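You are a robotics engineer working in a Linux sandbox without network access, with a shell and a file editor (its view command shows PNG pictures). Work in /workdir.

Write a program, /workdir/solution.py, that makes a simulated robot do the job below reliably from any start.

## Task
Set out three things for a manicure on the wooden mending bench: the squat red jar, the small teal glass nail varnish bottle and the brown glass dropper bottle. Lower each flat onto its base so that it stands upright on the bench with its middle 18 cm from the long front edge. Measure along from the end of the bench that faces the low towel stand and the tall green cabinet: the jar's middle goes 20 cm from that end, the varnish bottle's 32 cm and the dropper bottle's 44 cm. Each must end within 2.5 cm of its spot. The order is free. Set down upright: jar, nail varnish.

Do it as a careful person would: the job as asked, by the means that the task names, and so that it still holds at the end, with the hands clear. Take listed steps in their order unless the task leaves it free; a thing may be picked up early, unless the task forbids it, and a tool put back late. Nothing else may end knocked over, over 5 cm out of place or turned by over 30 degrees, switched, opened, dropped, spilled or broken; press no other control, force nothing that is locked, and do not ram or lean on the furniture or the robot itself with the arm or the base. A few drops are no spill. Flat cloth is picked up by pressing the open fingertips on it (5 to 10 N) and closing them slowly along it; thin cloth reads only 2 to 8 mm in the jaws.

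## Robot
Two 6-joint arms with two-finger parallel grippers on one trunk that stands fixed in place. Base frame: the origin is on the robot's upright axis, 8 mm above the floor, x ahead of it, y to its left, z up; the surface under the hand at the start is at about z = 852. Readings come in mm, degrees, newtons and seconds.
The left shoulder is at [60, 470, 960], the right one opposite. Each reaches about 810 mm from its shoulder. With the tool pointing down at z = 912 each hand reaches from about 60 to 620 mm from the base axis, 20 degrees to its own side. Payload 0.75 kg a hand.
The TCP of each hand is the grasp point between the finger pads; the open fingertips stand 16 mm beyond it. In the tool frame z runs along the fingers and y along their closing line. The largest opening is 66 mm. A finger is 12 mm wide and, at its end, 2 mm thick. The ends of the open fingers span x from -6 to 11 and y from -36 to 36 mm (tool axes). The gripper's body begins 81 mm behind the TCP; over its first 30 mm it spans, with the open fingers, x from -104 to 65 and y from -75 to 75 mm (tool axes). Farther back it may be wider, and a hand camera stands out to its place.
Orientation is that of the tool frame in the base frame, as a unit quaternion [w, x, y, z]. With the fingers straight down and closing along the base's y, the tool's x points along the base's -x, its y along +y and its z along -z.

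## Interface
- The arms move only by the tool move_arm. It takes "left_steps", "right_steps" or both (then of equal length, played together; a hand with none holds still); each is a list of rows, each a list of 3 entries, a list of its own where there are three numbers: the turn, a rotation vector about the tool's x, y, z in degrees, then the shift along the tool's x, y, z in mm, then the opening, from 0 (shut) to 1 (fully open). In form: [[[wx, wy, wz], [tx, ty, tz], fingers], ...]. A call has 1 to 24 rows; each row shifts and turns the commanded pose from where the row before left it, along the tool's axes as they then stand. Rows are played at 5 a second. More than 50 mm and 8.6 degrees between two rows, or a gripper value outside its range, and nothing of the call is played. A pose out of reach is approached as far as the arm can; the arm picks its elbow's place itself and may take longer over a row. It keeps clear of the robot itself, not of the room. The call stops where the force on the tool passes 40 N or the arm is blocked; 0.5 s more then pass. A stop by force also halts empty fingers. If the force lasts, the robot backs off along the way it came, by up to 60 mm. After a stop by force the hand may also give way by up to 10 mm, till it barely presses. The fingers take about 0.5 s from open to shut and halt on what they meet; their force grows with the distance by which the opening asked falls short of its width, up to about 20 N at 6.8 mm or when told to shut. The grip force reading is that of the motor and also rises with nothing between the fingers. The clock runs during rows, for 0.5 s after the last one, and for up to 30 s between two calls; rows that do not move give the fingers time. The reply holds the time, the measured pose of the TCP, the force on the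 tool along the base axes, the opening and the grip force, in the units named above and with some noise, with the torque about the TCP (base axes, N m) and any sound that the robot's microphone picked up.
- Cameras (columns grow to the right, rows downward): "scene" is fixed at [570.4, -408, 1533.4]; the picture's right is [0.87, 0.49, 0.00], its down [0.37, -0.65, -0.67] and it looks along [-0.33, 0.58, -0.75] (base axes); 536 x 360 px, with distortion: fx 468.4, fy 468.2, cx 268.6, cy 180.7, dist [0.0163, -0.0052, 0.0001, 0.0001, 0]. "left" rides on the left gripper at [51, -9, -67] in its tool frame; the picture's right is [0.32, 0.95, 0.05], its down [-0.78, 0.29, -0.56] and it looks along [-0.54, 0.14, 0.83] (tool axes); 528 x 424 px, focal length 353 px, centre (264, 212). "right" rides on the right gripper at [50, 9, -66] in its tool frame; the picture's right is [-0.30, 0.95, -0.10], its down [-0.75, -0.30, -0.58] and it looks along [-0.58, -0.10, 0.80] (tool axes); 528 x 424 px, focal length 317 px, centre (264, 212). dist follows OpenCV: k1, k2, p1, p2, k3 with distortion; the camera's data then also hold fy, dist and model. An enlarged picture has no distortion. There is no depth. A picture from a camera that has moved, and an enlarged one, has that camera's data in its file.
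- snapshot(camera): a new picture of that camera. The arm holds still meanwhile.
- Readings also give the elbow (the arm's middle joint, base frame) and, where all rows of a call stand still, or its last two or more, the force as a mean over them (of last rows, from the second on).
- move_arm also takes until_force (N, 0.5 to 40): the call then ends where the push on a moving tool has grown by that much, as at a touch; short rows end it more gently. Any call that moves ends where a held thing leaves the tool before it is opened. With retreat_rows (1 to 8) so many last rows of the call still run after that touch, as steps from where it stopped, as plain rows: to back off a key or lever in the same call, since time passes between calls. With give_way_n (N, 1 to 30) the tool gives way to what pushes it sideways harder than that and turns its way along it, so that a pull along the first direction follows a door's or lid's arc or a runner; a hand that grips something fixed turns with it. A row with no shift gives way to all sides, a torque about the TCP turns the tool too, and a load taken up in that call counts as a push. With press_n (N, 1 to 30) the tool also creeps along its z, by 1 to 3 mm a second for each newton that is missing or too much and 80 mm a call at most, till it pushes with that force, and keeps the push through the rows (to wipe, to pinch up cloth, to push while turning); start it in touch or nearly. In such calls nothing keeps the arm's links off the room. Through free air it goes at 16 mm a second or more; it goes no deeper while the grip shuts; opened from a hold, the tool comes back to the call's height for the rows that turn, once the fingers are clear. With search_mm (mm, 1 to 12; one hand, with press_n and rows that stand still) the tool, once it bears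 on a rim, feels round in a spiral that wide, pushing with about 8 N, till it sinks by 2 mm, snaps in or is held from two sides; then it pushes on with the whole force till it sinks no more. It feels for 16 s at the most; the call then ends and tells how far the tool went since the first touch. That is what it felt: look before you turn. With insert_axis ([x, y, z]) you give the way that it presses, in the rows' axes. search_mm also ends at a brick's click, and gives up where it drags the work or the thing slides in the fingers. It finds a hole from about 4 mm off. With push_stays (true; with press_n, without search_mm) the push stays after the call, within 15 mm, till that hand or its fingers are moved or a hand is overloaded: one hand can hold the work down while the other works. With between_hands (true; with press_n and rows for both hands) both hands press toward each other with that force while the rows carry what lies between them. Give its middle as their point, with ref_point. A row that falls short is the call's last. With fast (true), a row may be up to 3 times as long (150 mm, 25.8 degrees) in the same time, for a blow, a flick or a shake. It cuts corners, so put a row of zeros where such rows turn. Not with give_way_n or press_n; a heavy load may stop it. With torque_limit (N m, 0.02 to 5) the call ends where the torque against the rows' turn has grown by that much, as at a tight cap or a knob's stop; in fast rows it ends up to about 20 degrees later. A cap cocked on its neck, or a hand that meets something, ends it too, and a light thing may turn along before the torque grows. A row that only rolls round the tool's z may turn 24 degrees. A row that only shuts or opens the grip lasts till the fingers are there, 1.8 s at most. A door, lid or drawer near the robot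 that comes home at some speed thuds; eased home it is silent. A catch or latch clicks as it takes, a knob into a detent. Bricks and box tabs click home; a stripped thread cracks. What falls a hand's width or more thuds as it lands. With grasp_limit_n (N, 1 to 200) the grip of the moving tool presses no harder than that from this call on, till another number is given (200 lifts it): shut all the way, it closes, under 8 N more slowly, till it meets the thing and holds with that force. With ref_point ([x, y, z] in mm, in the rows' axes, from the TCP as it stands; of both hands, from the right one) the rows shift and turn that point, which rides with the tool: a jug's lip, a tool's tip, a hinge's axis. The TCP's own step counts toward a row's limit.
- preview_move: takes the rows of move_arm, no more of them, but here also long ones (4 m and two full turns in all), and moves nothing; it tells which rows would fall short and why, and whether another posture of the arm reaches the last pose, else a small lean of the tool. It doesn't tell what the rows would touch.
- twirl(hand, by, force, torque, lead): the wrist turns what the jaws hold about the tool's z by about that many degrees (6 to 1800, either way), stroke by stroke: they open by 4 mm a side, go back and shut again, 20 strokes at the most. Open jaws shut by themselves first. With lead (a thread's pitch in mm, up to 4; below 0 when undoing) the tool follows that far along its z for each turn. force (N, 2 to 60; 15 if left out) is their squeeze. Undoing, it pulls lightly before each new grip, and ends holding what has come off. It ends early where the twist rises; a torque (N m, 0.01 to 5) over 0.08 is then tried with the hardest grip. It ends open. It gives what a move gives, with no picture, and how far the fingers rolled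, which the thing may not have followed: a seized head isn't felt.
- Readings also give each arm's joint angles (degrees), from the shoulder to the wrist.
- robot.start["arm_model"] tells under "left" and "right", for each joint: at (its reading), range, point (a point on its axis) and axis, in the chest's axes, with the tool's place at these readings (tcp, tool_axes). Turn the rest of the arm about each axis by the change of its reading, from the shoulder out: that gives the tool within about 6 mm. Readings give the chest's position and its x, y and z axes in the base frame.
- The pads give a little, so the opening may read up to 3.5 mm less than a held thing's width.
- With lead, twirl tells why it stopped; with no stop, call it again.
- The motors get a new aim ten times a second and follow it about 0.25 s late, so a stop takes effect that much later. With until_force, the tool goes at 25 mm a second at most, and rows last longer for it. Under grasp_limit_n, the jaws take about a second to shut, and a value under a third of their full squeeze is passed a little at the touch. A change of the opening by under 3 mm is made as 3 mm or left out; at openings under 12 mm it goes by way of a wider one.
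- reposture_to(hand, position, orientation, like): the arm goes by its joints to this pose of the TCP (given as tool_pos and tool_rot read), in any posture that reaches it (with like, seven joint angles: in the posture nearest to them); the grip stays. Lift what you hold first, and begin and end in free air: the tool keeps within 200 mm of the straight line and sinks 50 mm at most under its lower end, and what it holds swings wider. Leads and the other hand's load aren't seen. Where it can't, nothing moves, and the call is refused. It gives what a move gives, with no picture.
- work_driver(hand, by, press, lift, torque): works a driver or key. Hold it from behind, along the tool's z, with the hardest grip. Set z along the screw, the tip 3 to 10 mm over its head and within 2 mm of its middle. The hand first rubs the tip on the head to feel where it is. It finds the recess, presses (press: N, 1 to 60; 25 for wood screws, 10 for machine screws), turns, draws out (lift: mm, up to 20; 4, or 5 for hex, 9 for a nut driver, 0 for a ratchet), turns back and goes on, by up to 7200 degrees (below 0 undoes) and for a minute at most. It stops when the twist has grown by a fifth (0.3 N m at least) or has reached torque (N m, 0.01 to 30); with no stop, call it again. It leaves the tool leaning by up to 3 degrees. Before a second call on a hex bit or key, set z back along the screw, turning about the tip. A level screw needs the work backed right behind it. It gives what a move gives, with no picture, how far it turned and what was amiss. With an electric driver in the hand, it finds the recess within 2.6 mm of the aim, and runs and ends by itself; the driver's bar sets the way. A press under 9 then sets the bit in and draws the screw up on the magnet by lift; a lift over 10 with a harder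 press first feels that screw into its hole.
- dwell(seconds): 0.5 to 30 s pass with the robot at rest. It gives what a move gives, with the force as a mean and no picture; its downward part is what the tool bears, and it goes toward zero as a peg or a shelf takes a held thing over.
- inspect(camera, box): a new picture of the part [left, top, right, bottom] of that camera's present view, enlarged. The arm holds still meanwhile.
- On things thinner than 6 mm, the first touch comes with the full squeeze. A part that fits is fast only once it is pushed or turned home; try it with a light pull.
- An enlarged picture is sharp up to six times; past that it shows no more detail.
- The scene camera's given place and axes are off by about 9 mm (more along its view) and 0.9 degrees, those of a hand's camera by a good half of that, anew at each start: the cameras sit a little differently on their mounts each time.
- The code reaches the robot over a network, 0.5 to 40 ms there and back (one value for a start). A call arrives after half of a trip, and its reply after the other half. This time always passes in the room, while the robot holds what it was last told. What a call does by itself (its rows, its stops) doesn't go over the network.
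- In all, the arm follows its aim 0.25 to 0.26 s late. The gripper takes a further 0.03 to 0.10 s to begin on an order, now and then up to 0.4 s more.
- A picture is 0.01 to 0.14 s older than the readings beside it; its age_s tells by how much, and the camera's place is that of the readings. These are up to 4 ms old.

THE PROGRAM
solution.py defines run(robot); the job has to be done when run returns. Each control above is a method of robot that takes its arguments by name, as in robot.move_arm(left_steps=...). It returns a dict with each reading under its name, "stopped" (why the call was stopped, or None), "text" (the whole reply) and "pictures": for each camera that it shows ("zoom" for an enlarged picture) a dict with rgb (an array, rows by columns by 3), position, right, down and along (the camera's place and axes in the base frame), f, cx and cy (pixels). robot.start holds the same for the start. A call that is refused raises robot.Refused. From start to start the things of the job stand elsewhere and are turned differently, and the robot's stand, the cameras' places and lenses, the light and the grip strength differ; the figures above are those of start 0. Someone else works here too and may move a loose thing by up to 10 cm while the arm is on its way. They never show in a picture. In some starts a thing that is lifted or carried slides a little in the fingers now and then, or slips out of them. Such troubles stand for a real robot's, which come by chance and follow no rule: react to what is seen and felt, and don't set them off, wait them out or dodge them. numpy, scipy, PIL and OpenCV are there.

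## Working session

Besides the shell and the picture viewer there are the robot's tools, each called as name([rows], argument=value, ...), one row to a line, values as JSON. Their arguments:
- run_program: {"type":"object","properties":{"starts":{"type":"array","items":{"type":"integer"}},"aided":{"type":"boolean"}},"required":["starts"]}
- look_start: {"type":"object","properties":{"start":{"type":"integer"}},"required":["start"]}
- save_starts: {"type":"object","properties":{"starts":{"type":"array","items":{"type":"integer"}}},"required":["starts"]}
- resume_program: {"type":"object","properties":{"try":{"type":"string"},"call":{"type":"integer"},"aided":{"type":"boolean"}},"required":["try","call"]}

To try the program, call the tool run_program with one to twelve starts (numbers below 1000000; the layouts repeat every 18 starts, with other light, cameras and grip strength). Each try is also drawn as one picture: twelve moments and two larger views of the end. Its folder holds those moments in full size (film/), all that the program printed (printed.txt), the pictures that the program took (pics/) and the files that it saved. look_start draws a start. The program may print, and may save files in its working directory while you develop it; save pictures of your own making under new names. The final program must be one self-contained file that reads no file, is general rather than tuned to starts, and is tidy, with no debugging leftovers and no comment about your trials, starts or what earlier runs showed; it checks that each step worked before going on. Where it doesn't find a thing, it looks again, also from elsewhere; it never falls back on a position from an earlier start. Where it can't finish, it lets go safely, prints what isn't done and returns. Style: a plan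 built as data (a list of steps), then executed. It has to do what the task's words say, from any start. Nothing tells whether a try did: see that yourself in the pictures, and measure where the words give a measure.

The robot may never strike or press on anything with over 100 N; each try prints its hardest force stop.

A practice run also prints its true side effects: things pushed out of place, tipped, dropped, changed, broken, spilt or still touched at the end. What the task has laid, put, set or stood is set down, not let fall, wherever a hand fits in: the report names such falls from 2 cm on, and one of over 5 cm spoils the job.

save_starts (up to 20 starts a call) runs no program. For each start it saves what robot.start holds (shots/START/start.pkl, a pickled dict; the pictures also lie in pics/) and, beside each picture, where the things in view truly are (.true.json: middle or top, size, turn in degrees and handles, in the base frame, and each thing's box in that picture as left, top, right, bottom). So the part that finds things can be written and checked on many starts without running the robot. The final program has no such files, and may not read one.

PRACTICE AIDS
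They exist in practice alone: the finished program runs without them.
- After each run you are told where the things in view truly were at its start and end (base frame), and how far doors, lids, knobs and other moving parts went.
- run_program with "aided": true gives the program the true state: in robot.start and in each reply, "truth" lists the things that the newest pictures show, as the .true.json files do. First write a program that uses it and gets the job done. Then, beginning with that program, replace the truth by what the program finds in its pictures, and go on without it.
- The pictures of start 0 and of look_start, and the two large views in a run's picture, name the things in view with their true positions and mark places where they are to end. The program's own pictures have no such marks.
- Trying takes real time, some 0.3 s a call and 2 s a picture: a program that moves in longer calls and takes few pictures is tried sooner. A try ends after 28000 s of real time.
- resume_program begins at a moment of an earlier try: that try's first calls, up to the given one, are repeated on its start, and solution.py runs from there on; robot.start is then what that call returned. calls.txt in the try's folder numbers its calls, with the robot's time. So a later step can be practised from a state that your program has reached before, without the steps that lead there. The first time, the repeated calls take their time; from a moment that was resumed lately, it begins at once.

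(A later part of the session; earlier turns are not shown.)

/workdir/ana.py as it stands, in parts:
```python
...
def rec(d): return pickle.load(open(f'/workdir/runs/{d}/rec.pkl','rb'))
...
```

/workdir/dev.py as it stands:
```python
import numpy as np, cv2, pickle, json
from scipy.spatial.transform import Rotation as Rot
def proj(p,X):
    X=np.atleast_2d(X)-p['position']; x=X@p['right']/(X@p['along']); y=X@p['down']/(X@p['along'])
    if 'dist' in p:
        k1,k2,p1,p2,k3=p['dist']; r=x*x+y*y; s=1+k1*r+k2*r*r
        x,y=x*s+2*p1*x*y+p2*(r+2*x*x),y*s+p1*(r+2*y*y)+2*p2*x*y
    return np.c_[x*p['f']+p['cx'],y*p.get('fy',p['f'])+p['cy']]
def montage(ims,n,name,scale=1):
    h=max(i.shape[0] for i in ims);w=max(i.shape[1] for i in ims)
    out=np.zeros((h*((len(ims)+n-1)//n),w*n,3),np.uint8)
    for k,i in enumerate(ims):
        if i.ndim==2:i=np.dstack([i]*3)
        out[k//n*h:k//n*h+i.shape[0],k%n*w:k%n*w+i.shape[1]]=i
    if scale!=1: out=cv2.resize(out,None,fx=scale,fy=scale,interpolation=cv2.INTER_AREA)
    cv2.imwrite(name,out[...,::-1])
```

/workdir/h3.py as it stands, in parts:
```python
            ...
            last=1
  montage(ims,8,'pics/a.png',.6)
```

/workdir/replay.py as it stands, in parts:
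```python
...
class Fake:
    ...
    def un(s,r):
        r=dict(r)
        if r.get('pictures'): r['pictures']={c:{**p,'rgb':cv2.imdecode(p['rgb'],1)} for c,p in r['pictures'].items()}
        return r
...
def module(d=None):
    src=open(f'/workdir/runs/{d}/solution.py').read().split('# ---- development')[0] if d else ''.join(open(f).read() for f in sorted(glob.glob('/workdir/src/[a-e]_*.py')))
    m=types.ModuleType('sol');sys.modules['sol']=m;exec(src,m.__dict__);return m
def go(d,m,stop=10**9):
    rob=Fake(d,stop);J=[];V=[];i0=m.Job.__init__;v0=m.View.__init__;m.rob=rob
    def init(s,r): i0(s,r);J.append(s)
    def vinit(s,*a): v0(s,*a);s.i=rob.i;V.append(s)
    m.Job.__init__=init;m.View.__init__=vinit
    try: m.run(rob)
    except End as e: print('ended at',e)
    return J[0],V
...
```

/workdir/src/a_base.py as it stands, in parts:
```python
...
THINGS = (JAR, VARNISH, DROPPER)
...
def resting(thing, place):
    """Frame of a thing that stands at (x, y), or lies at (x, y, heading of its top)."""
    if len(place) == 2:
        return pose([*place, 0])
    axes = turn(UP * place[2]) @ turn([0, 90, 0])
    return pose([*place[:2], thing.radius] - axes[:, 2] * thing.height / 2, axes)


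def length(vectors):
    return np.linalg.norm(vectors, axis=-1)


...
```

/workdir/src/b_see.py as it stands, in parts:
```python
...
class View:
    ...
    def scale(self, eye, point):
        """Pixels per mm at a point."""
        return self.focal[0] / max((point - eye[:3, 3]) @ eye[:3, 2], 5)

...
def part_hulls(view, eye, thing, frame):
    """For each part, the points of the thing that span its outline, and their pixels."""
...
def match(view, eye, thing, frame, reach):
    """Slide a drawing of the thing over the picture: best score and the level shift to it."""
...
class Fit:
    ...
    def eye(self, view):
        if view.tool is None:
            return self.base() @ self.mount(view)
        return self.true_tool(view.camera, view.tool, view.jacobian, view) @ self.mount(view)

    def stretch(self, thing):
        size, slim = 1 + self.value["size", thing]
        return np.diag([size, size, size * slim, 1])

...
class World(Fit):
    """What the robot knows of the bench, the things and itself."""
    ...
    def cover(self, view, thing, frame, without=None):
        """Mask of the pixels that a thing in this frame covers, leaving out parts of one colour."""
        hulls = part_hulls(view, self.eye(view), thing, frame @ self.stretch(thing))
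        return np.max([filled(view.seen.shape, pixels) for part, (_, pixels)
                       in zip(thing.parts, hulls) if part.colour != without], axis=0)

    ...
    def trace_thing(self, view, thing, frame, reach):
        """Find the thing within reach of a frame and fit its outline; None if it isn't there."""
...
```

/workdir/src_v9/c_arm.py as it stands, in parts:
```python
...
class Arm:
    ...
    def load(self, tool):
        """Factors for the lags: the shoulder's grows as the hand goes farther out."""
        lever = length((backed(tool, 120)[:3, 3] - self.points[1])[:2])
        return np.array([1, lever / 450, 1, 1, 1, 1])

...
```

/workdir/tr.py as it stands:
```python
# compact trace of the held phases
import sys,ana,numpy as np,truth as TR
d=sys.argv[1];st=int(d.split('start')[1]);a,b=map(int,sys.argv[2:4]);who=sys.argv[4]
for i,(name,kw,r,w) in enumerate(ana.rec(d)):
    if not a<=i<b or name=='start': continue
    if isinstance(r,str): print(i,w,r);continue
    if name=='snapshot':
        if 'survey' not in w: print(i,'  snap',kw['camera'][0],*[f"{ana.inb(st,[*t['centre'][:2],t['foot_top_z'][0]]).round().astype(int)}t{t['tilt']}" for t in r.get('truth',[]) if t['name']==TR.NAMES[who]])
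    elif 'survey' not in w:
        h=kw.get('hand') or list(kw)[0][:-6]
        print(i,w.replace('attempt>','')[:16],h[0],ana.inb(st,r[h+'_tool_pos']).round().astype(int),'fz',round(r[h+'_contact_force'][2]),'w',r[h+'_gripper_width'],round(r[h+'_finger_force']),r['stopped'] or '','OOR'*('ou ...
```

run_program(starts=[18,30,21,22,23,24,25,27], aided=true)

```text
start 18: the program ran to its end; ended at 311 s after 271 calls; force stops 0; side effects: none; picture: runs/011_start18/film.png
truly, at the start (base frame, mm): face scrub jar middle [432.0, 153.0, 885.0], turned 11.0 degrees; nail varnish middle [498.0, 129.0, 889.0], turned -76.0 degrees; dropper bottle middle [360.0, -167.0, 897.0], turned 121.0 degrees; folded glasses middle [593.0, 217.0, 872.0], turned -80.0 degrees; lint roller middle [598.0, 378.0, 877.0], turned -165.0 degrees; battery middle [602.0, -119.0, 858.0], turned -70.0 degrees; battery middle [596.0, -44.0, 858.0], turned -75.0 degrees; bangle middle [592.0, 51.0, 857.0], turned 148.0 degrees; battery middle [642.0, -115.0, 858.0], turned -80.0 degrees; battery middle [635.0, -41.0, 858.0], turned -85.0 degrees; ultrasonic cleaner button middle [736.0, 149.0, 881.0], slid to -0.0 (shut 0.0, open 3.0); battery test button middle [731.0, -193.0, 875.0], slid to -0.0 (shut 0.0, open 3.0)
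truly, at the end (base frame, mm): face scrub jar middle [444.0, -126.0, 885.0], turned 11.0 degrees; nail varnish middle [434.0, -10.0, 889.0], turned -75.0 degrees; dropper bottle middle [422.0, 113.0, 897.0], turned 121.0 degrees; lint roller middle [598.0, 378.0, 877.0], turned -165.0 degrees; sewing tape measure middle [535.0, 498.0, 859.0], turned -115.0 degrees; folded glasses middle [593.0, 217.0, 872.0], turned -80.0 degrees
truly, parts that move: ultrasonic cleaner button slides from 0 (shut) to 3 (open) mm: -0 at the start, -0 to -0 on the way, -0 at the end; battery test button slides from 0 (shut) to 3 (open) mm: -0 at the start, -0 to -0 on the way, -0 at the end; top right bench drawer slides from 0 (shut) to 408 (open) mm: 0 at the start, 0 to 0 on the way, 0 at the end; battery charger front contact spring slides from 0 (shut) to 4 (open) mm: -0 at the start, -0 to -0 on the way, -0 at the end; second right bench drawer slides from 0 (shut) to 408 (open) mm: 0 at the start, 0 to 0 on the way, 0 at the end; battery tester front contact spring slides from 0 (shut) to 4 (open) mm: -0 at the start, -0 to -0 on the way, -0 at the end; battery charger middle contact spring slides from 0 (shut) to 4 (open) mm: -0 at the start, -0 to -0 on the way, -0 at the end; battery charger back contact spring slides from 0 (shut) to 4 (open) mm: -0 at the start, -0 to -0 on the way, -0 at the end
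calls 272 cpu 59

start 30: the program ran to its end; ended at 408 s after 332 calls; force stops 0; side effects: varnish tipped; picture: runs/011_start30/film.png
truly, at the start (base frame, mm): face scrub jar middle [441.0, -25.0, 897.0], turned -161.0 degrees; nail varnish middle [424.0, 112.0, 901.0], turned -33.0 degrees; dropper bottle middle [279.0, -135.0, 914.0], turned 1.0 degrees; battery middle [548.0, -156.0, 874.0], turned -80.0 degrees; battery middle [555.0, -81.0, 874.0], turned -85.0 degrees; battery middle [588.0, -159.0, 874.0], turned -90.0 degrees; battery middle [595.0, -85.0, 874.0], turned -95.0 degrees; bangle middle [556.0, 49.0, 874.0], turned 175.0 degrees; folded glasses middle [597.0, 176.0, 888.0], turned -90.0 degrees; battery test button middle [663.0, -251.0, 891.0], slid to -0.0 (shut 0.0, open 3.0); battery tester middle [693.0, -254.0, 883.0], turned -95.0 degrees; lint roller middle [631.0, 334.0, 893.0], turned -175.0 degrees
truly, at the end (base frame, mm): face scrub jar middle [389.0, -137.0, 897.0], turned -162.0 degrees; nail varnish middle [442.0, 66.0, 882.0], turned -33.0 degrees; dropper bottle middle [410.0, 104.0, 914.0], turned 1.0 degrees; lint roller middle [631.0, 334.0, 893.0], turned -175.0 degrees; sewing tape measure middle [590.0, 464.0, 875.0], turned -125.0 degrees; battery middle [548.0, -156.0, 874.0], turned -80.0 degrees; battery test button middle [663.0, -251.0, 891.0], slid to -0.0 (shut 0.0, open 3.0); folded glasses middle [597.0, 176.0, 888.0], turned -90.0 degrees; battery middle [588.0, -159.0, 874.0], turned -90.0 degrees
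truly, parts that move: battery test button slides from 0 (shut) to 3 (open) mm: -0 at the start, -0 to -0 on the way, -0 at the end; battery tester front contact spring slides from 0 (shut) to 4 (open) mm: -0 at the start, -0 to -0 on the way, -0 at the end; top right bench drawer slides from 0 (shut) to 408 (open) mm: 0 at the start, 0 to 0 on the way, 0 at the end; battery charger front contact spring slides from 0 (shut) to 4 (open) mm: -0 at the start, -0 to -0 on the way, -0 at the end; ultrasonic cleaner button slides from 0 (shut) to 3 (open) mm: -0 at the start, -0 to -0 on the way, -0 at the end; battery charger middle contact spring slides from 0 (shut) to 4 (open) mm: -0 at the start, -0 to -0 on the way, -0 at the end; second right bench drawer slides from 0 (shut) to 408 (open) mm: 0 at the start, 0 to 0 on the way, 0 at the end
carry: the nail varnish has slid too far in the jaws
carry: the left arm stopped: stopped in row 6 (left hand): the held thing left the tool; the commanded pose is now the measured one
Not done: the nail varnish is not found standing on the bench.
calls 333 cpu 105

start 21: the program ran to its end; ended at 273 s after 230 calls; force stops 0; side effects: none; picture: runs/011_start21/film.png
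truly, at the start (base frame, mm): face scrub jar middle [394.0, 137.0, 885.0], turned 13.0 degrees; mending bench top [502.0, 835.0, 853.0], turned -88.0 degrees; nail varnish middle [387.0, 221.0, 888.0], turned -2.0 degrees; dropper bottle middle [399.0, 54.0, 899.0], turned -7.0 degrees; folded glasses middle [581.0, 218.0, 874.0], turned -83.0 degrees; lint roller middle [596.0, 378.0, 879.0], turned -168.0 degrees; battery middle [569.0, -43.0, 860.0], turned -78.0 degrees; battery middle [571.0, -118.0, 860.0], turned -73.0 degrees; bangle middle [617.0, 61.0, 859.0], turned 140.0 degrees; battery middle [609.0, -42.0, 860.0], turned -88.0 degrees; battery middle [611.0, -117.0, 860.0], turned -83.0 degrees; sewing tape measure middle [540.0, 502.0, 861.0], turned -118.0 degrees; ultrasonic cleaner button middle [720.0, 142.0, 883.0], slid to -0.0 (shut 0.0, open 3.0)
truly, at the end (base frame, mm): face scrub jar middle [412.0, -119.0, 885.0], turned 13.0 degrees; mending bench top [502.0, 835.0, 853.0], turned -88.0 degrees; nail varnish middle [411.0, 2.0, 888.0], turned -2.0 degrees; dropper bottle middle [406.0, 121.0, 899.0], turned -7.0 degrees; lint roller middle [596.0, 378.0, 879.0], turned -168.0 degrees; sewing tape measure middle [540.0, 502.0, 861.0], turned -118.0 degrees; thread spool middle [508.0, 626.0, 878.0], turned -178.0 degrees; thread spool middle [507.0, 666.0, 878.0], turned -178.0 degrees; folded glasses middle [581.0, 218.0, 874.0], turned -83.0 degrees; empty bobbin middle [568.0, 632.0, 859.0], turned -178.0 degrees; empty bobbin middle [567.0, 667.0, 859.0], turned -178.0 degrees
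truly, parts that move: ultrasonic cleaner button slides from 0 (shut) to 3 (open) mm: -0 at the start, -0 to -0 on the way, -0 at the end; battery test button slides from 0 (shut) to 3 (open) mm: -0 at the start, -0 to -0 on the way, -0 at the end; top right bench drawer slides from 0 (shut) to 408 (open) mm: 0 at the start, 0 to 0 on the way, 0 at the end; second right bench drawer slides from 0 (shut) to 408 (open) mm: 0 at the start, 0 to 0 on the way, 0 at the end; battery tester front contact spring slides from 0 (shut) to 4 (open) mm: -0 at the start, -0 to -0 on the way, -0 at the end; battery charger front contact spring slides from 0 (shut) to 4 (open) mm: -0 at the start, -0 to -0 on the way, -0 at the end
calls 231 cpu 67

start 22: the program ran to its end; ended at 282 s after 234 calls; force stops 0; side effects: none; picture: runs/011_start22/film.png
truly, at the start (base frame, mm): face scrub jar middle [353.0, -61.0, 890.0], turned 33.0 degrees; mending bench top [517.0, 757.0, 858.0], turned -90.0 degrees; nail varnish middle [436.0, 76.0, 893.0], turned -136.0 degrees; dropper bottle middle [395.0, -263.0, 904.0], turned 14.0 degrees; bangle middle [550.0, 7.0, 864.0], turned -180.0 degrees; folded glasses middle [579.0, 138.0, 879.0], turned -85.0 degrees; battery middle [561.0, -198.0, 865.0], turned -75.0 degrees; battery middle [560.0, -123.0, 865.0], turned -80.0 degrees; lint roller middle [599.0, 298.0, 884.0], turned -170.0 degrees; battery middle [601.0, -197.0, 865.0], turned -85.0 degrees; battery middle [600.0, -122.0, 865.0], turned -90.0 degrees
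truly, at the end (base frame, mm): face scrub jar middle [401.0, -194.0, 890.0], turned 33.0 degrees; mending bench top [517.0, 757.0, 858.0], turned -90.0 degrees; nail varnish middle [404.0, -71.0, 893.0], turned -137.0 degrees; dropper bottle middle [399.0, 49.0, 904.0], turned 14.0 degrees; thread spool middle [518.0, 547.0, 883.0], turned -180.0 degrees; sewing tape measure middle [546.0, 423.0, 866.0], turned -120.0 degrees; thread spool middle [517.0, 587.0, 883.0], turned -180.0 degrees; lint roller middle [599.0, 298.0, 884.0], turned -170.0 degrees; empty bobbin middle [578.0, 553.0, 864.0], turned -180.0 degrees; empty bobbin middle [577.0, 588.0, 864.0], turned -180.0 degrees; battery middle [561.0, -198.0, 865.0], turned -75.0 degrees; battery middle [601.0, -197.0, 865.0], turned -85.0 degrees; battery test button middle [683.0, -282.0, 881.0], slid to -0.0 (shut 0.0, open 3.0); size tab middle [547.0, 697.0, 859.0], turned -100.0 degrees
truly, parts that move: battery test button slides from 0 (shut) to 3 (open) mm: -0 at the start, -0 to -0 on the way, -0 at the end; ultrasonic cleaner button slides from 0 (shut) to 3 (open) mm: -0 at the start, -0 to -0 on the way, -0 at the end; label print button slides from 0 (shut) to 3 (open) mm: -0 at the start, -0 to -0 on the way, -0 at the end; top right bench drawer slides from 0 (shut) to 408 (open) mm: 0 at the start, 0 to 0 on the way, 0 at the end; battery tester front contact spring slides from 0 (shut) to 4 (open) mm: -0 at the start, -0 to -0 on the way, -0 at the end
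calls 235 cpu 60

start 23: the program ran to its end; ended at 313 s after 254 calls; force stops 0; side effects: none; picture: runs/011_start23/film.png
truly, at the start (base frame, mm): face scrub jar middle [479.0, 40.0, 885.0], turned -58.0 degrees; mending bench top [579.0, 698.0, 853.0], turned -83.0 degrees; nail varnish middle [538.0, 242.0, 891.0], turned -138.0 degrees; dropper bottle middle [466.0, -237.0, 899.0], turned 180.0 degrees
truly, at the end (base frame, mm): face scrub jar middle [567.0, -257.0, 885.0], turned -56.0 degrees; mending bench top [579.0, 698.0, 853.0], turned -83.0 degrees; nail varnish middle [558.0, -139.0, 891.0], turned -138.0 degrees; dropper bottle middle [535.0, -20.0, 899.0], turned 178.0 degrees; thread spool middle [602.0, 489.0, 878.0], turned -173.0 degrees; thread spool middle [598.0, 529.0, 878.0], turned -173.0 degrees; sewing tape measure middle [644.0, 369.0, 861.0], turned -113.0 degrees; empty bobbin middle [661.0, 501.0, 859.0], turned -173.0 degrees; empty bobbin middle [658.0, 536.0, 859.0], turned -173.0 degrees
truly, parts that move: ultrasonic cleaner button slides from 0 (shut) to 3 (open) mm: -0 at the start, -0 to -0 on the way, -0 at the end; battery charger front contact spring slides from 0 (shut) to 4 (open) mm: -0 at the start, -0 to -0 on the way, -0 at the end; battery charger middle contact spring slides from 0 (shut) to 4 (open) mm: -0 at the start, -0 to -0 on the way, -0 at the end; battery tester front contact spring slides from 0 (shut) to 4 (open) mm: -0 at the start, -0 to -0 on the way, -0 at the end; battery test button slides from 0 (shut) to 3 (open) mm: -0 at the start, -0 to -0 on the way, -0 at the end; label print button slides from 0 (shut) to 3 (open) mm: -0 at the start, -0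 to -0 on the way, -0 at the end; label text dial turns from 0 (shut) to 180 (open) degrees: 0 at the start, 0 to 0 on the way, 0 at the end
calls 255 cpu 76

start 24: the program ran to its end; ended at 645 s after 463 calls; force stops 0; side effects: none; picture: runs/011_start24/film.png
truly, at the start (base frame, mm): face scrub jar middle [479.0, 33.0, 892.0], turned 136.0 degrees; nail varnish middle [384.0, 154.0, 895.0], turned -89.0 degrees; dropper bottle middle [406.0, -166.0, 907.0], turned 167.0 degrees; battery middle [576.0, -261.0, 868.0], turned -80.0 degrees; battery middle [583.0, -187.0, 868.0], turned -85.0 degrees; lint roller middle [658.0, 228.0, 887.0], turned -175.0 degrees; battery middle [616.0, -265.0, 868.0], turned -90.0 degrees; battery middle [623.0, -190.0, 868.0], turned -95.0 degrees; bangle middle [606.0, -88.0, 867.0], turned -143.0 degrees; folded glasses middle [674.0, 91.0, 882.0], turned -62.0 degrees
truly, at the end (base frame, mm): face scrub jar middle [416.0, -238.0, 892.0], turned 136.0 degrees; nail varnish middle [346.0, -18.0, 895.0], turned -89.0 degrees; dropper bottle middle [440.0, -3.0, 907.0], turned 166.0 degrees; thread spool middle [600.0, 484.0, 886.0], turned 175.0 degrees; sewing tape measure middle [617.0, 358.0, 869.0], turned -125.0 degrees; battery middle [576.0, -261.0, 868.0], turned -80.0 degrees; battery middle [616.0, -265.0, 868.0], turned -90.0 degrees; empty bobbin middle [660.0, 484.0, 867.0], turned 175.0 degrees; lint roller middle [658.0, 228.0, 887.0], turned -175.0 degrees; battery test button middle [691.0, -356.0, 885.0], slid to -0.0 (shut 0.0, open 3.0); battery middle [583.0, -187.0, 868.0], turned -85.0 degrees
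truly, parts that move: battery test button slides from 0 (shut) to 3 (open) mm: -0 at the start, -0 to -0 on the way, -0 at the end; ultrasonic cleaner button slides from 0 (shut) to 3 (open) mm: -0 at the start, -0 to -0 on the way, -0 at the end
approach: the dropper bottle is not where it was
let_go: the dropper bottle is not where it was
approach: the dropper bottle is not where it was
let_go: the dropper bottle is not where it was
approach: the dropper bottle is not where it was
let_go: the dropper bottle is not where it was
approach: the dropper bottle is not where it was
let_go: the dropper bottle is not where it was
approach: the dropper bottle is not where it was
let_go: the dropper bottle is not where it was
approach: the dropper bottle is not where it was
let_go: the dropper bottle is not where it was
approach: the dropper bottle is not where it was
let_go: the dropper bottle is not where it was
approach: the dropper bottle is not where it was
let_go: the dropper bottle is not where it was
Not done: the nail varnish does not stand on its spot.
calls 464 cpu 193

start 25: the program ran to its end; ended at 241 s after 200 calls; force stops 0; side effects: none; picture: runs/011_start25/film.png
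truly, at the start (base frame, mm): face scrub jar middle [290.0, 134.0, 891.0], turned -158.0 degrees; mending bench top [515.0, 758.0, 861.0], turned -89.0 degrees; nail varnish middle [454.0, 83.0, 900.0], turned 119.0 degrees; dropper bottle middle [294.0, -89.0, 907.0], turned -7.0 degrees; battery middle [566.0, -197.0, 868.0], turned -74.0 degrees; battery middle [565.0, -122.0, 868.0], turned -79.0 degrees; battery middle [606.0, -196.0, 868.0], turned -84.0 degrees; battery middle [605.0, -121.0, 868.0], turned -89.0 degrees; bangle middle [554.0, 8.0, 867.0], turned -179.0 degrees; folded glasses middle [582.0, 138.0, 882.0], turned -84.0 degrees; lint roller middle [600.0, 298.0, 887.0], turned -169.0 degrees; battery test button middle [689.0, -281.0, 884.0], slid to -0.0 (shut 0.0, open 3.0)
truly, at the end (base frame, mm): face scrub jar middle [407.0, -191.0, 891.0], turned -161.0 degrees; mending bench top [515.0, 758.0, 861.0], turned -89.0 degrees; nail varnish middle [406.0, -75.0, 900.0], turned 121.0 degrees; dropper bottle middle [405.0, 47.0, 907.0], turned -7.0 degrees; thread spool middle [517.0, 548.0, 886.0], turned -179.0 degrees; sewing tape measure middle [546.0, 424.0, 869.0], turned -119.0 degrees; thread spool middle [517.0, 588.0, 886.0], turned -179.0 degrees; lint roller middle [600.0, 298.0, 887.0], turned -169.0 degrees; empty bobbin middle [577.0, 553.0, 867.0], turned -179.0 degrees; empty bobbin middle [577.0, 588.0, 867.0], turned -179.0 degrees; battery middle [566.0, -197.0, 868.0], turned -74.0 degrees; battery middle [606.0, -196.0, 868.0], turned -84.0 degrees; size tab middle [546.0, 698.0, 862.0], turned -99.0 degrees; battery test button middle [689.0, -281.0, 884.0], slid to -0.0 (shut 0.0, open 3.0)
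truly, parts that move: battery test button slides from 0 (shut) to 3 (open) mm: -0 at the start, -0 to -0 on the way, -0 at the end; ultrasonic cleaner button slides from 0 (shut) to 3 (open) mm: -0 at the start, -0 to -0 on the way, -0 at the end; label print button slides from 0 (shut) to 3 (open) mm: -0 at the start, -0 to -0 on the way, -0 at the end; top right bench drawer slides from 0 (shut) to 408 (open) mm: 0 at the start, 0 to 0 on the way, 0 at the end; battery tester front contact spring slides from 0 (shut) to 4 (open) mm: -0 at the start, -0 to -0 on the way, -0 at the end; second right bench drawer slides from 0 (shut) to 408 (open) mm: 0 at the start, 0 to 0 on the way, 0 at the end
calls 201 cpu 50

start 27: the program ran to its end; ended at 284 s after 241 calls; force stops 0; side effects: none; picture: runs/011_start27/film.png
truly, at the start (base frame, mm): face scrub jar middle [489.0, 62.0, 892.0], turned 68.0 degrees; nail varnish middle [437.0, 212.0, 894.0], turned 167.0 degrees; dropper bottle middle [358.0, -191.0, 906.0], turned 126.0 degrees; bangle middle [573.0, 90.0, 866.0], turned -177.0 degrees; folded glasses middle [595.0, 221.0, 881.0], turned -82.0 degrees; battery middle [595.0, -114.0, 867.0], turned -72.0 degrees; battery middle [590.0, -40.0, 867.0], turned -77.0 degrees; lint roller middle [606.0, 382.0, 886.0], turned -167.0 degrees; battery middle [635.0, -112.0, 867.0], turned -82.0 degrees; battery middle [630.0, -37.0, 867.0], turned -87.0 degrees
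truly, at the end (base frame, mm): face scrub jar middle [438.0, -118.0, 892.0], turned 67.0 degrees; nail varnish middle [430.0, 0.0, 894.0], turned 167.0 degrees; dropper bottle middle [419.0, 121.0, 906.0], turned 125.0 degrees; lint roller middle [606.0, 382.0, 886.0], turned -167.0 degrees; sewing tape measure middle [546.0, 504.0, 868.0], turned -117.0 degrees; folded glasses middle [595.0, 221.0, 881.0], turned -82.0 degrees
truly, parts that move: battery test button slides from 0 (shut) to 3 (open) mm: -0 at the start, -0 to -0 on the way, -0 at the end; top right bench drawer slides from 0 (shut) to 408 (open) mm: 0 at the start, 0 to 0 on the way, 0 at the end; ultrasonic cleaner button slides from 0 (shut) to 3 (open) mm: -0 at the start, -0 to -0 on the way, -0 at the end; second right bench drawer slides from 0 (shut) to 408 (open) mm: 0 at the start, 0 to 0 on the way, 0 at the end; battery tester front contact spring slides from 0 (shut) to 4 (open) mm: -0 at the start, -0 to -0 on the way, -0 at the end; battery charger front contact spring slides from 0 (shut) to 4 (open) mm: -0 at the start, -0 to -0 on the way, -0 at the end; label print button slides from 0 (shut) to 3 (open) mm: -0 at the start, -0 to -0 on the way, -0 at the end
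calls 242 cpu 57
```

```bash
cd /workdir && cat > ph.py <<'E'
import ana,sys
for d in sys.argv[1:]:
    L=ana.rec(d);p=None
    for i,l in enumerate(L):
        w=l[3].replace('attempt>','').split('>')[0]
        if w!=p and w in('survey','approach','grip','let_go'): print(i,w,end='; ')
        p=w
    print()
E
python ph.py 011_start30 011_start24; python tr.py 011_start30 83 112 varnish
```

```text
1 survey; 20 approach; 36 grip; 56 let_go; 67 approach; 82 grip; 99 let_go; 109 survey; 128 approach; 142 grip; 158 let_go; 168 approach; 184 grip; 191 let_go; 201 survey; 237 approach; 256 grip; 286 let_go; 297 survey; 
1 survey; 20 approach; 36 grip; 66 let_go; 76 approach; 93 grip; 115 let_go; 126 approach; 140 grip; 164 let_go; 176 approach; 185 let_go; 193 survey; 212 approach; 221 let_go; 229 survey; 248 approach; 257 let_go; 265 survey; 284 approach; 293 let_go; 301 survey; 320 approach; 329 let_go; 337 survey; 356 approach; 365 let_go; 373 survey; 392 approach; 401 let_go; 409 survey; 428 approach; 437 let_go; 445 survey; 
83   snap l [193 451   0]t0
84 lift>move>glide l [201 459  77] fz -8 w 14.0 33  
85   snap s [194 450  24]t1
86   snap r [194 450  24]t1
87   snap l [194 450  24]t1
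88 carry>move>glide l [196 426  74] fz -4 w 14.0 32  
89 carry>move>glide l [195 396  74] fz -3 w 10.8 33  
90   snap l [186 384  -2]t1
91 lower>move>glide l [197 394  89] fz -6 w 10.8 32  
92 lower>move>glide l [197 393  80] fz 5 w 10.8 33  
93 lower l [197 394  78] fz 5 w 10.8 33  
94 lower l [197 394  76] fz 5 w 10.8 33  
95 lower l [197 393  75] fz 8 w 10.8 33  
96 lower l [198 392  75] fz 13 w 10.8 34  
97 lower l [199 392  75] fz 13 w 10.7 33  
98 lower l [198 393  75] fz 5 w 10.7 33  
99 let_go>set_jaws l [196 394  73] fz 0 w 45.7 0  
100 let_go>move>glid l [189 400  99] fz 0 w 45.7 0  
101 let_go>move>glid l [183 406 122] fz -8 w 45.7 0  
102 let_go>move>glid l [175 413 146] fz -7 w 45.7 0  
103 let_go>move>glid l [169 421 170] fz -7 w 45.7 0  
104   snap l [186 384   0]t0
105 rest>move>glide l [154 511 203] fz 5 w 45.7 0  
106 rest>move>glide l [138 595 240] fz 1 w 45.7 0  
107 rest>swing l [117 761 299] fz -8 w 45.7 0  
108 rest>set_jaws l [116 761 300] fz -2 w 65.8 0  
```

```bash
cd /workdir && python tr.py 011_start30 142 152 varnish; python tr.py 011_start30 183 197 varnish; python tr.py 011_start24 176 190 dropper; cat > sp.py <<'E'
from replay import *
ims=[]
for a in sys.argv[1:]:
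    if 'start' in a: L=ana.rec(a);continue
    i=int(a);im=cv2.imdecode(L[i][2]['pictures'][L[i][1]['camera']]['rgb'],1);cv2.putText(im,a,(5,35),0,1.2,(255,255,0),2);ims.append(im)
montage(ims,4,'pics/a.png',.75)
E
python - <<'E'
import ana
for d,a,b in(('011_start30',183,200),('011_start24',160,230)):
    print([(i,l[1]['camera'][0]) for i,l in enumerate(ana.rec(d)) if l[0]=='snapshot' and a<=i<b])
E
```

```text
142 grip>set_jaws r [191 213  43] fz 1 w 47.2 33  
143   snap r [186 384   0]t0
144 lift>move>glide r [190 212  66] fz -10 w 47.2 33  
145   snap s [186 384   0]t0
146   snap l [186 384   0]t0
147   snap r [186 384   0]t0
148 carry>move>glide r [182 202  66] fz 0 w 47.2 33  
149   snap r [186 384   0]t0
150 lower>move>glide r [183 202  58] fz 6 w 47.2 33  
151 lower>move>glide r [182 201  50] fz 6 w 47.2 33  
183   snap l [186 384   0]t0
184 grip>set_jaws l [195 396  51] fz -1 w 14.2 31  
185   snap l [186 384   0]t0
186 lift>move>glide l [195 398  72] fz -9 w 14.2 30  
187   snap s [187 386  20]t1
188   snap r [187 386  20]t1
189   snap l [187 386  20]t1
190 carry>move>glide l [192 363  73] fz -2 w 0.0 23 stopped in row 6 (left hand): the held thing left the tool; the commanded pose is now the measured one 
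191 let_go>set_jaws l [192 363  74] fz 0 w 46.0 0  
192 let_go>move>glid l [186 370 108] fz 0 w 46.0 0  
193 let_go>move>glid l [176 376 129] fz 1 w 46.0 0  
194 let_go>move>glid l [170 382 153] fz -7 w 46.0 0  
195 let_go>move>glid l [162 393 172] fz 2 w 46.0 0  
196   snap l [215 407  -2]t88
176 approach>set_jaw r [153  21 307] fz 0 w 46.2 0  
177 approach>move>gl r [136 115 270] fz 9 w 46.2 0  
178 approach>move>gl r [116 212 245] fz 0 w 46.2 0  
179 approach>move>gl r [ 96 307 208] fz -7 w 46.2 0  
180 approach>move>gl r [ 72 403 174] fz -7 w 46.2 0  
181 approach>move>gl r [ 74 403 174] fz -7 w 46.2 0  
182   snap r [182 441   0]t0
183 approach>move>gl r [ 79 410 137] fz 6 w 46.2 0  
184   snap r [182 441   0]t0
185 let_go>set_jaws r [ 79 410 136] fz 6 w 46.2 0  
186 let_go>move>glid r [ 78 406 154] fz -9 w 46.2 0  
187 let_go>move>glid r [ 74 402 176] fz -9 w 46.2 0  
188   snap r [182 441   0]t0
189 rest>move>glide r [ 92 308 212] fz 6 w 46.2 0  
[(183, 'l'), (185, 'l'), (187, 's'), (188, 'r'), (189, 'l'), (196, 'l')]
[(170, 'l'), (182, 'r'), (184, 'r'), (188, 'r'), (196, 'l'), (198, 'l'), (200, 'l'), (202, 'r'), (204, 'r'), (206, 'r'), (208, 'r'), (210, 'r'), (211, 's'), (218, 'r'), (220, 'r'), (224, 'r')]
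```

```bash
cd /workdir && python sp.py 011_start30 87 90 189 196 011_start24 182 184 188 220
```

```text
(no output)
```

View /workdir/pics/a.png

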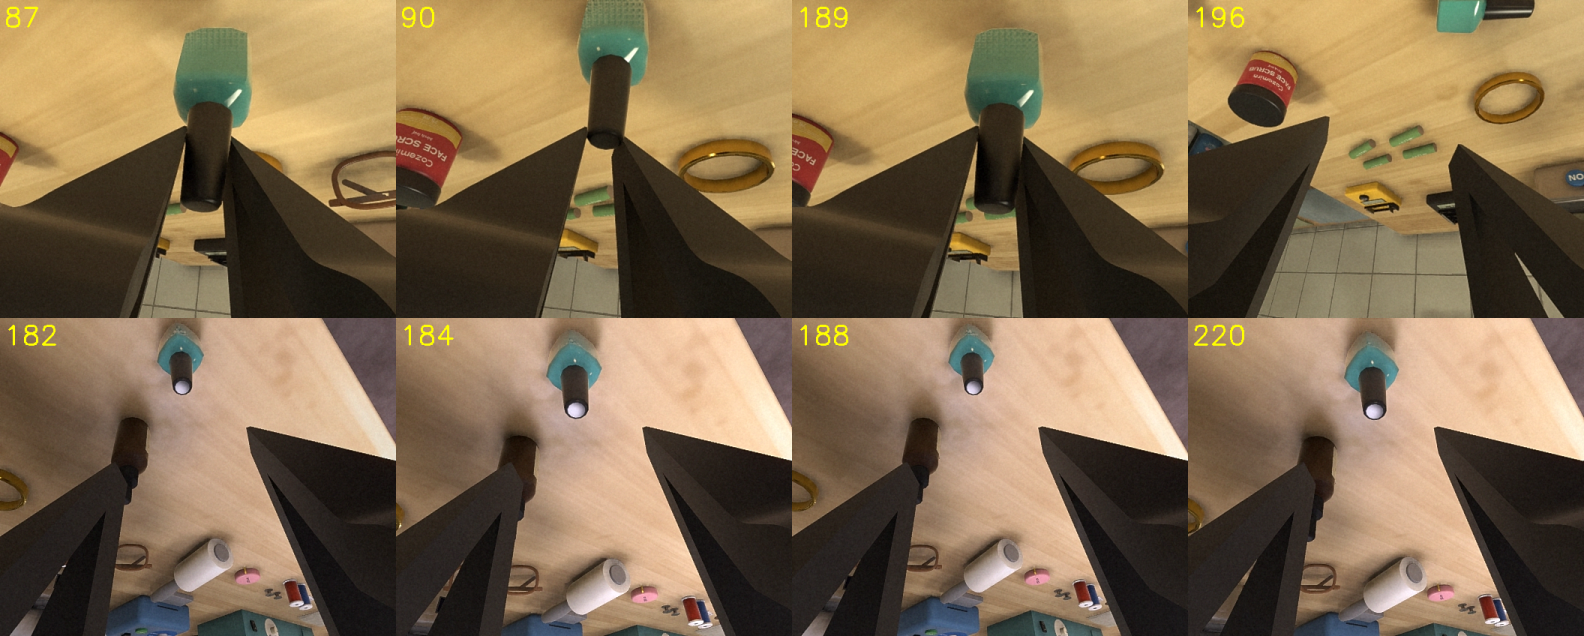

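```bash
cd /workdir && cat > solution.py <<'E'
def run(robot):
    for k in range(2):
        for c in ("left","scene"):
            r=robot.snapshot(camera=c)
            print(c,[(t['centre'],t['tilt']) for t in r['truth'] if t['name']=='nail varnish'])
        robot.dwell(seconds=1)
E
```

```text
(no output)
```

resume_program(try="011_start30", call=190, aided=true)

```text
start 30: the program ran to its end; ended at 233 s after 6 calls; force stops 0; side effects: the hand isn't clear of varnish; picture: runs/012_start30/film.png
truly, at the start (base frame, mm): face scrub jar middle [441.0, -25.0, 897.0], turned -161.0 degrees; nail varnish middle [424.0, 112.0, 901.0], turned -33.0 degrees; dropper bottle middle [279.0, -135.0, 914.0], turned 1.0 degrees; battery middle [548.0, -156.0, 874.0], turned -80.0 degrees; battery middle [555.0, -81.0, 874.0], turned -85.0 degrees; battery middle [588.0, -159.0, 874.0], turned -90.0 degrees; battery middle [595.0, -85.0, 874.0], turned -95.0 degrees; bangle middle [556.0, 49.0, 874.0], turned 175.0 degrees; folded glasses middle [597.0, 176.0, 888.0], turned -90.0 degrees; battery test button middle [663.0, -251.0, 891.0], slid to -0.0 (shut 0.0, open 3.0); battery tester middle [693.0, -254.0, 883.0], turned -95.0 degrees; lint roller middle [631.0, 334.0, 893.0], turned -175.0 degrees
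truly, at the end (base frame, mm): face scrub jar middle [389.0, -137.0, 897.0], turned -162.0 degrees; nail varnish middle [410.0, 18.0, 901.0], turned -33.0 degrees; dropper bottle middle [279.0, -135.0, 914.0], turned 1.0 degrees; bangle middle [556.0, 49.0, 874.0], turned 175.0 degrees; battery middle [555.0, -81.0, 874.0], turned -85.0 degrees; battery middle [595.0, -85.0, 874.0], turned -95.0 degrees; battery middle [548.0, -156.0, 874.0], turned -80.0 degrees; folded glasses middle [597.0, 176.0, 888.0], turned -90.0 degrees; top right bench drawer middle [451.0, -92.0, 715.0], slid to 0.0 (shut 0.0, open 408.0); battery middle [588.0, -159.0, 874.0], turned -90.0 degrees; battery test button middle [663.0, -251.0, 891.0], slid to -0.0 (shut 0.0, open 3.0); battery tester middle [693.0, -254.0, 883.0], turned -95.0 degrees; battery tester front contact spring middle [723.0, -230.0, 895.0], slid to -0.0 (shut 0.0, open 4.0); second right bench drawer middle [451.0, -92.0, 540.0], slid to 0.0 (shut 0.0, open 408.0); ultrasonic cleaner middle [822.0, 137.0, 905.0], turned -95.0 degrees; cleaning tank middle [835.0, 136.0, 960.0], turned -95.0 degrees
truly, parts that move: battery test button slides from 0 (shut) to 3 (open) mm: -0 at the start, -0 to -0 on the way, -0 at the end; battery tester front contact spring slides from 0 (shut) to 4 (open) mm: -0 at the start, -0 to -0 on the way, -0 at the end; battery charger front contact spring slides from 0 (shut) to 4 (open) mm: -0 at the start, -0 to -0 on the way, -0 at the end; ultrasonic cleaner button slides from 0 (shut) to 3 (open) mm: -0 at the start, -0 to -0 on the way, -0 at the end; battery charger middle contact spring slides from 0 (shut) to 4 (open) mm: -0 at the start, -0 to -0 on the way, -0 at the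 end; top right bench drawer slides from 0 (shut) to 408 (open) mm: 0 at the start, 0 to 0 on the way, 0 at the end; second right bench drawer slides from 0 (shut) to 408 (open) mm: 0 at the start, 0 to 0 on the way, 0 at the end
left [([411.0, 18.0, 901.0], 2)]
scene [([411.0, 18.0, 902.0], 3)]
left [([411.0, 18.0, 901.0], 2)]
scene [([410.0, 18.0, 901.0], 2)]
```

```bash
cd /workdir && cat > fo.py <<'E'
# statistics of World.follow in recorded tries
from replay import *
import pickle
for d in sys.argv[1:]:
    m=module(d);f0=m.World.follow;R=[];st=int(d[9:])
    def follow(W,v,t):
        place=W.place(t);fr=m.resting(t,place);eye=W.eye(v);s=W.trace_thing(v,t,fr,30)
        cov=W.cover(v,t,fr)>0;sc=v.scale(eye,[*place,t.radius]);full=sum(cv2.contourArea(p.astype(np.float32)) for _,p in m.part_hulls(v,eye,t,fr))
        stay=m.match(v,eye,t,fr@W.stretch(t),4+4/sc)[0];wide=m.match(v,eye,t,fr@W.stretch(t),30)[0]
        c2=(W.cover(v,t,fr,'label')*v.seen)>0
        tr=[x for x in m.rob.L[m.rob.i][2].get('truth',[]) if x['name']==list(TR.NAMES.values())[m.THINGS.index(t)]]
        err=m.length(ana.inb(st,tr[0]['centre'])[:2]-place) if tr else -1
        wood=v.likeness['wood'][c2].mean() if c2.any() else 0;vis=v.seen[cov].mean() if cov.any() else 0
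        r=f0(W,v,t);R.append((st,m.rob.i,v.camera[0],t.name[0],-1 if r is None else r,err,s.score if s else 0,m.length(s.shift) if s else 0,stay,wide,vis,wood,sc));return r
    m.World.follow=follow;go(d,m,230);pickle.dump(R,open(f'runs/{d}/fo.pkl','wb'))
E
export OMP_NUM_THREADS=1; python fo.py 011_start24 011_start18 011_start21 011_start22 010_start18 >/dev/null & python fo.py 011_start23 011_start25 011_start27 011_start30 >/dev/null; wait; python - <<'E'
import pickle,glob,numpy as np
R=sum([pickle.load(open(f,'rb')) for f in glob.glob('/workdir/runs/*/fo.pkl')],[])
print(len(R),'result err score shift stay wide vis wood scale')
for r in R:
    if r[4]>5 or r[5]>12 or r[7]>9: print(*r[:4],*['%.2f'%x for x in r[4:]])
A=np.array([r[4:] for r in R if r[4]>=0 and r[5]<12]);print(np.percentile(A,[1,10,50,90,99],axis=0).round(2))
E
```

```text
1114 result err score shift stay wide vis wood scale
30 40 l d 0.00 1.74 0.68 9.61 0.73 0.73 1.00 0.12 0.58
18 136 r j -1.00 76.22 0.00 0.00 0.02 0.04 1.00 0.52 2.95
18 138 r j inf 76.22 0.00 0.00 0.02 0.03 1.00 0.91 3.44
18 144 r j inf 76.22 0.00 0.00 0.02 0.02 1.00 1.00 2.10
24 184 r d 18.84 2.73 0.37 23.92 0.52 0.73 0.43 0.15 1.58
24 188 r d 18.17 25.63 0.59 23.65 0.83 0.91 0.98 0.13 1.46
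24 220 r d 16.83 2.88 0.38 21.98 0.73 0.77 0.54 0.08 1.55
24 224 r d 16.58 23.08 0.55 22.06 0.79 0.94 0.99 0.09 1.46
[[0.   0.58 0.32 0.12 0.46 0.46 0.56 0.01 0.41]
 [0.   1.02 0.43 0.32 0.62 0.63 0.88 0.04 0.59]
 [0.   2.07 0.63 0.95 0.79 0.79 1.   0.11 1.62]
 [0.   3.43 0.78 2.58 0.89 0.89 1.   0.22 3.07]
 [1.25 4.89 0.89 6.97 0.95 0.95 1.   0.3  4.09]]
```

```bash
cd /workdir && python - <<'E'
import pickle,glob,numpy as np,ana
from collections import Counter
C=Counter()
for f in glob.glob('/workdir/runs/*/fo.pkl'):
    R=pickle.load(open(f,'rb'));L=ana.rec(f.split('/')[-2]);looks=[]
    for i,l in enumerate(L[:229]):
        w=l[3].replace('attempt>','')
        if l[0]=='snapshot' and w.startswith('approach'): looks.append(i)
        if w.startswith('grip') and looks:
            t='j' if L[i][2][list(l[1])[0][:-6]+'_gripper_width']>40 else 'd' if L[i][2][list(l[1])[0][:-6]+'_gripper_width']>22 else 'n'
            print(f.split('/')[-2][9:],t,*['%.2f/%.2f'%(r[6],r[8]) for k in looks[-5:] for r in R if r[1]==k and r[3]==t]);looks=[]
R=sum([pickle.load(open(f,'rb')) for f in glob.glob('/workdir/runs/*/fo.pkl')],[])
print(sorted([(round(r[11],2),r[2],r[3],round(r[10],1)) for r in R if r[4]<0 and r[5]<12 and r[10]>.5])[-12:])
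E
```

```text
18 j 0.63/0.80 0.64/0.84 0.65/0.83 0.68/0.82 0.59/0.81
18 j 0.31/0.60 0.46/0.80 0.57/0.87 0.57/0.84 0.30/0.61
18 n 0.45/0.71 0.59/0.81 0.57/0.81 0.59/0.79 0.64/0.74
18 d 0.34/0.62 0.52/0.80 0.51/0.78 0.51/0.67 0.51/0.66
18 d 0.65/0.86 0.68/0.86 0.72/0.85 0.67/0.84 0.70/0.80
30 j 0.88/0.87 0.87/0.88 0.90/0.89 0.88/0.90 0.79/0.86
30 n 0.55/0.76 0.68/0.79 0.67/0.78 0.72/0.79 0.72/0.77
30 j 0.63/0.76 0.65/0.79 0.69/0.83 0.71/0.86 0.71/0.89
30 n 0.54/0.75 0.59/0.78 0.66/0.78 0.71/0.79 0.70/0.77
25 n 0.61/0.87 0.66/0.87 0.74/0.87 0.74/0.86 0.74/0.82
25 d 0.81/0.88 0.79/0.88 0.78/0.88 0.74/0.84 0.71/0.83
25 j 0.67/0.89 0.72/0.90 0.79/0.89 0.85/0.88 0.51/0.59
21 j 0.56/0.86 0.51/0.84 0.57/0.85 0.60/0.85 0.62/0.85
21 d 0.66/0.91 0.67/0.91 0.67/0.89 0.58/0.85 0.59/0.88
21 j 0.74/0.82 0.76/0.82 0.76/0.86 0.78/0.88 0.57/0.85
21 n 0.46/0.77 0.54/0.81 0.57/0.80 0.62/0.81 0.69/0.80
18 j 0.60/0.80 0.64/0.84 0.63/0.83 0.66/0.82 0.63/0.81
18 j 0.30/0.59 0.46/0.81 0.57/0.86 0.56/0.82 0.33/0.59
18 j 0.30/0.62 0.49/0.81 0.57/0.86 0.47/0.71 0.42/0.76
18 n 0.53/0.80 0.57/0.80 0.56/0.77 0.58/0.77 0.69/0.73
27 d 0.85/0.89 0.81/0.89 0.69/0.88 0.65/0.84 0.57/0.87
27 d 0.59/0.88 0.64/0.89 0.70/0.87 0.68/0.86 0.68/0.87
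27 j 0.74/0.88 0.73/0.89 0.64/0.80 0.27/0.71 0.00/0.03
27 n 0.26/0.51 0.44/0.78 0.52/0.83 0.54/0.84 0.70/0.82
23 j 0.57/0.73 0.57/0.72 0.54/0.69 0.48/0.60 0.00/0.07
23 d 0.77/0.87 0.82/0.88 0.79/0.88 0.73/0.81 0.70/0.80
23 n 0.53/0.78 0.54/0.78 0.59/0.77 0.64/0.78 0.69/0.79
23 n 0.58/0.74 0.58/0.77 0.62/0.79 0.63/0.81 0.67/0.81
24 j 0.61/0.89 0.67/0.89 0.69/0.85 0.67/0.77 0.00/0.05
24 d 0.69/0.88 0.73/0.85 0.72/0.80 0.71/0.76 0.65/0.82
24 n 0.60/0.72 0.58/0.72 0.58/0.72 0.63/0.72 0.58/0.73
22 n 0.48/0.67 0.53/0.68 0.57/0.71 0.60/0.71 0.61/0.70
22 j 0.70/0.83 0.71/0.83 0.72/0.86 0.73/0.88 0.68/0.89
22 d 0.64/0.73 0.61/0.69 0.56/0.63 0.53/0.62 0.60/0.63
22 n 0.58/0.64 0.58/0.68 0.67/0.71 0.64/0.70 0.69/0.77
[(np.float32(0.3), 'r', 'n', np.float32(0.5)), (np.float32(0.36), 'r', 'j', np.float32(1.0)), (np.float32(0.42), 'l', 'd', np.float32(0.9)), (np.float32(0.42), 'l', 'n', np.float32(1.0)), (np.float32(0.46), 'l', 'n', np.float32(1.0)), (np.float32(0.49), 'l', 'n', np.float32(1.0)), (np.float32(0.52), 'r', 'j', np.float32(1.0)), (np.float32(0.58), 'r', 'd', np.float32(0.7)), (np.float32(0.76), 'l', 'n', np.float32(1.0)), (np.float32(0.76), 'l', 'n', np.float32(1.0)), (np.float32(0.99), 'l', 'j', np.float32(1.0)), (np.float32(1.0), 'l', 'n', np.float32(1.0))]
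```

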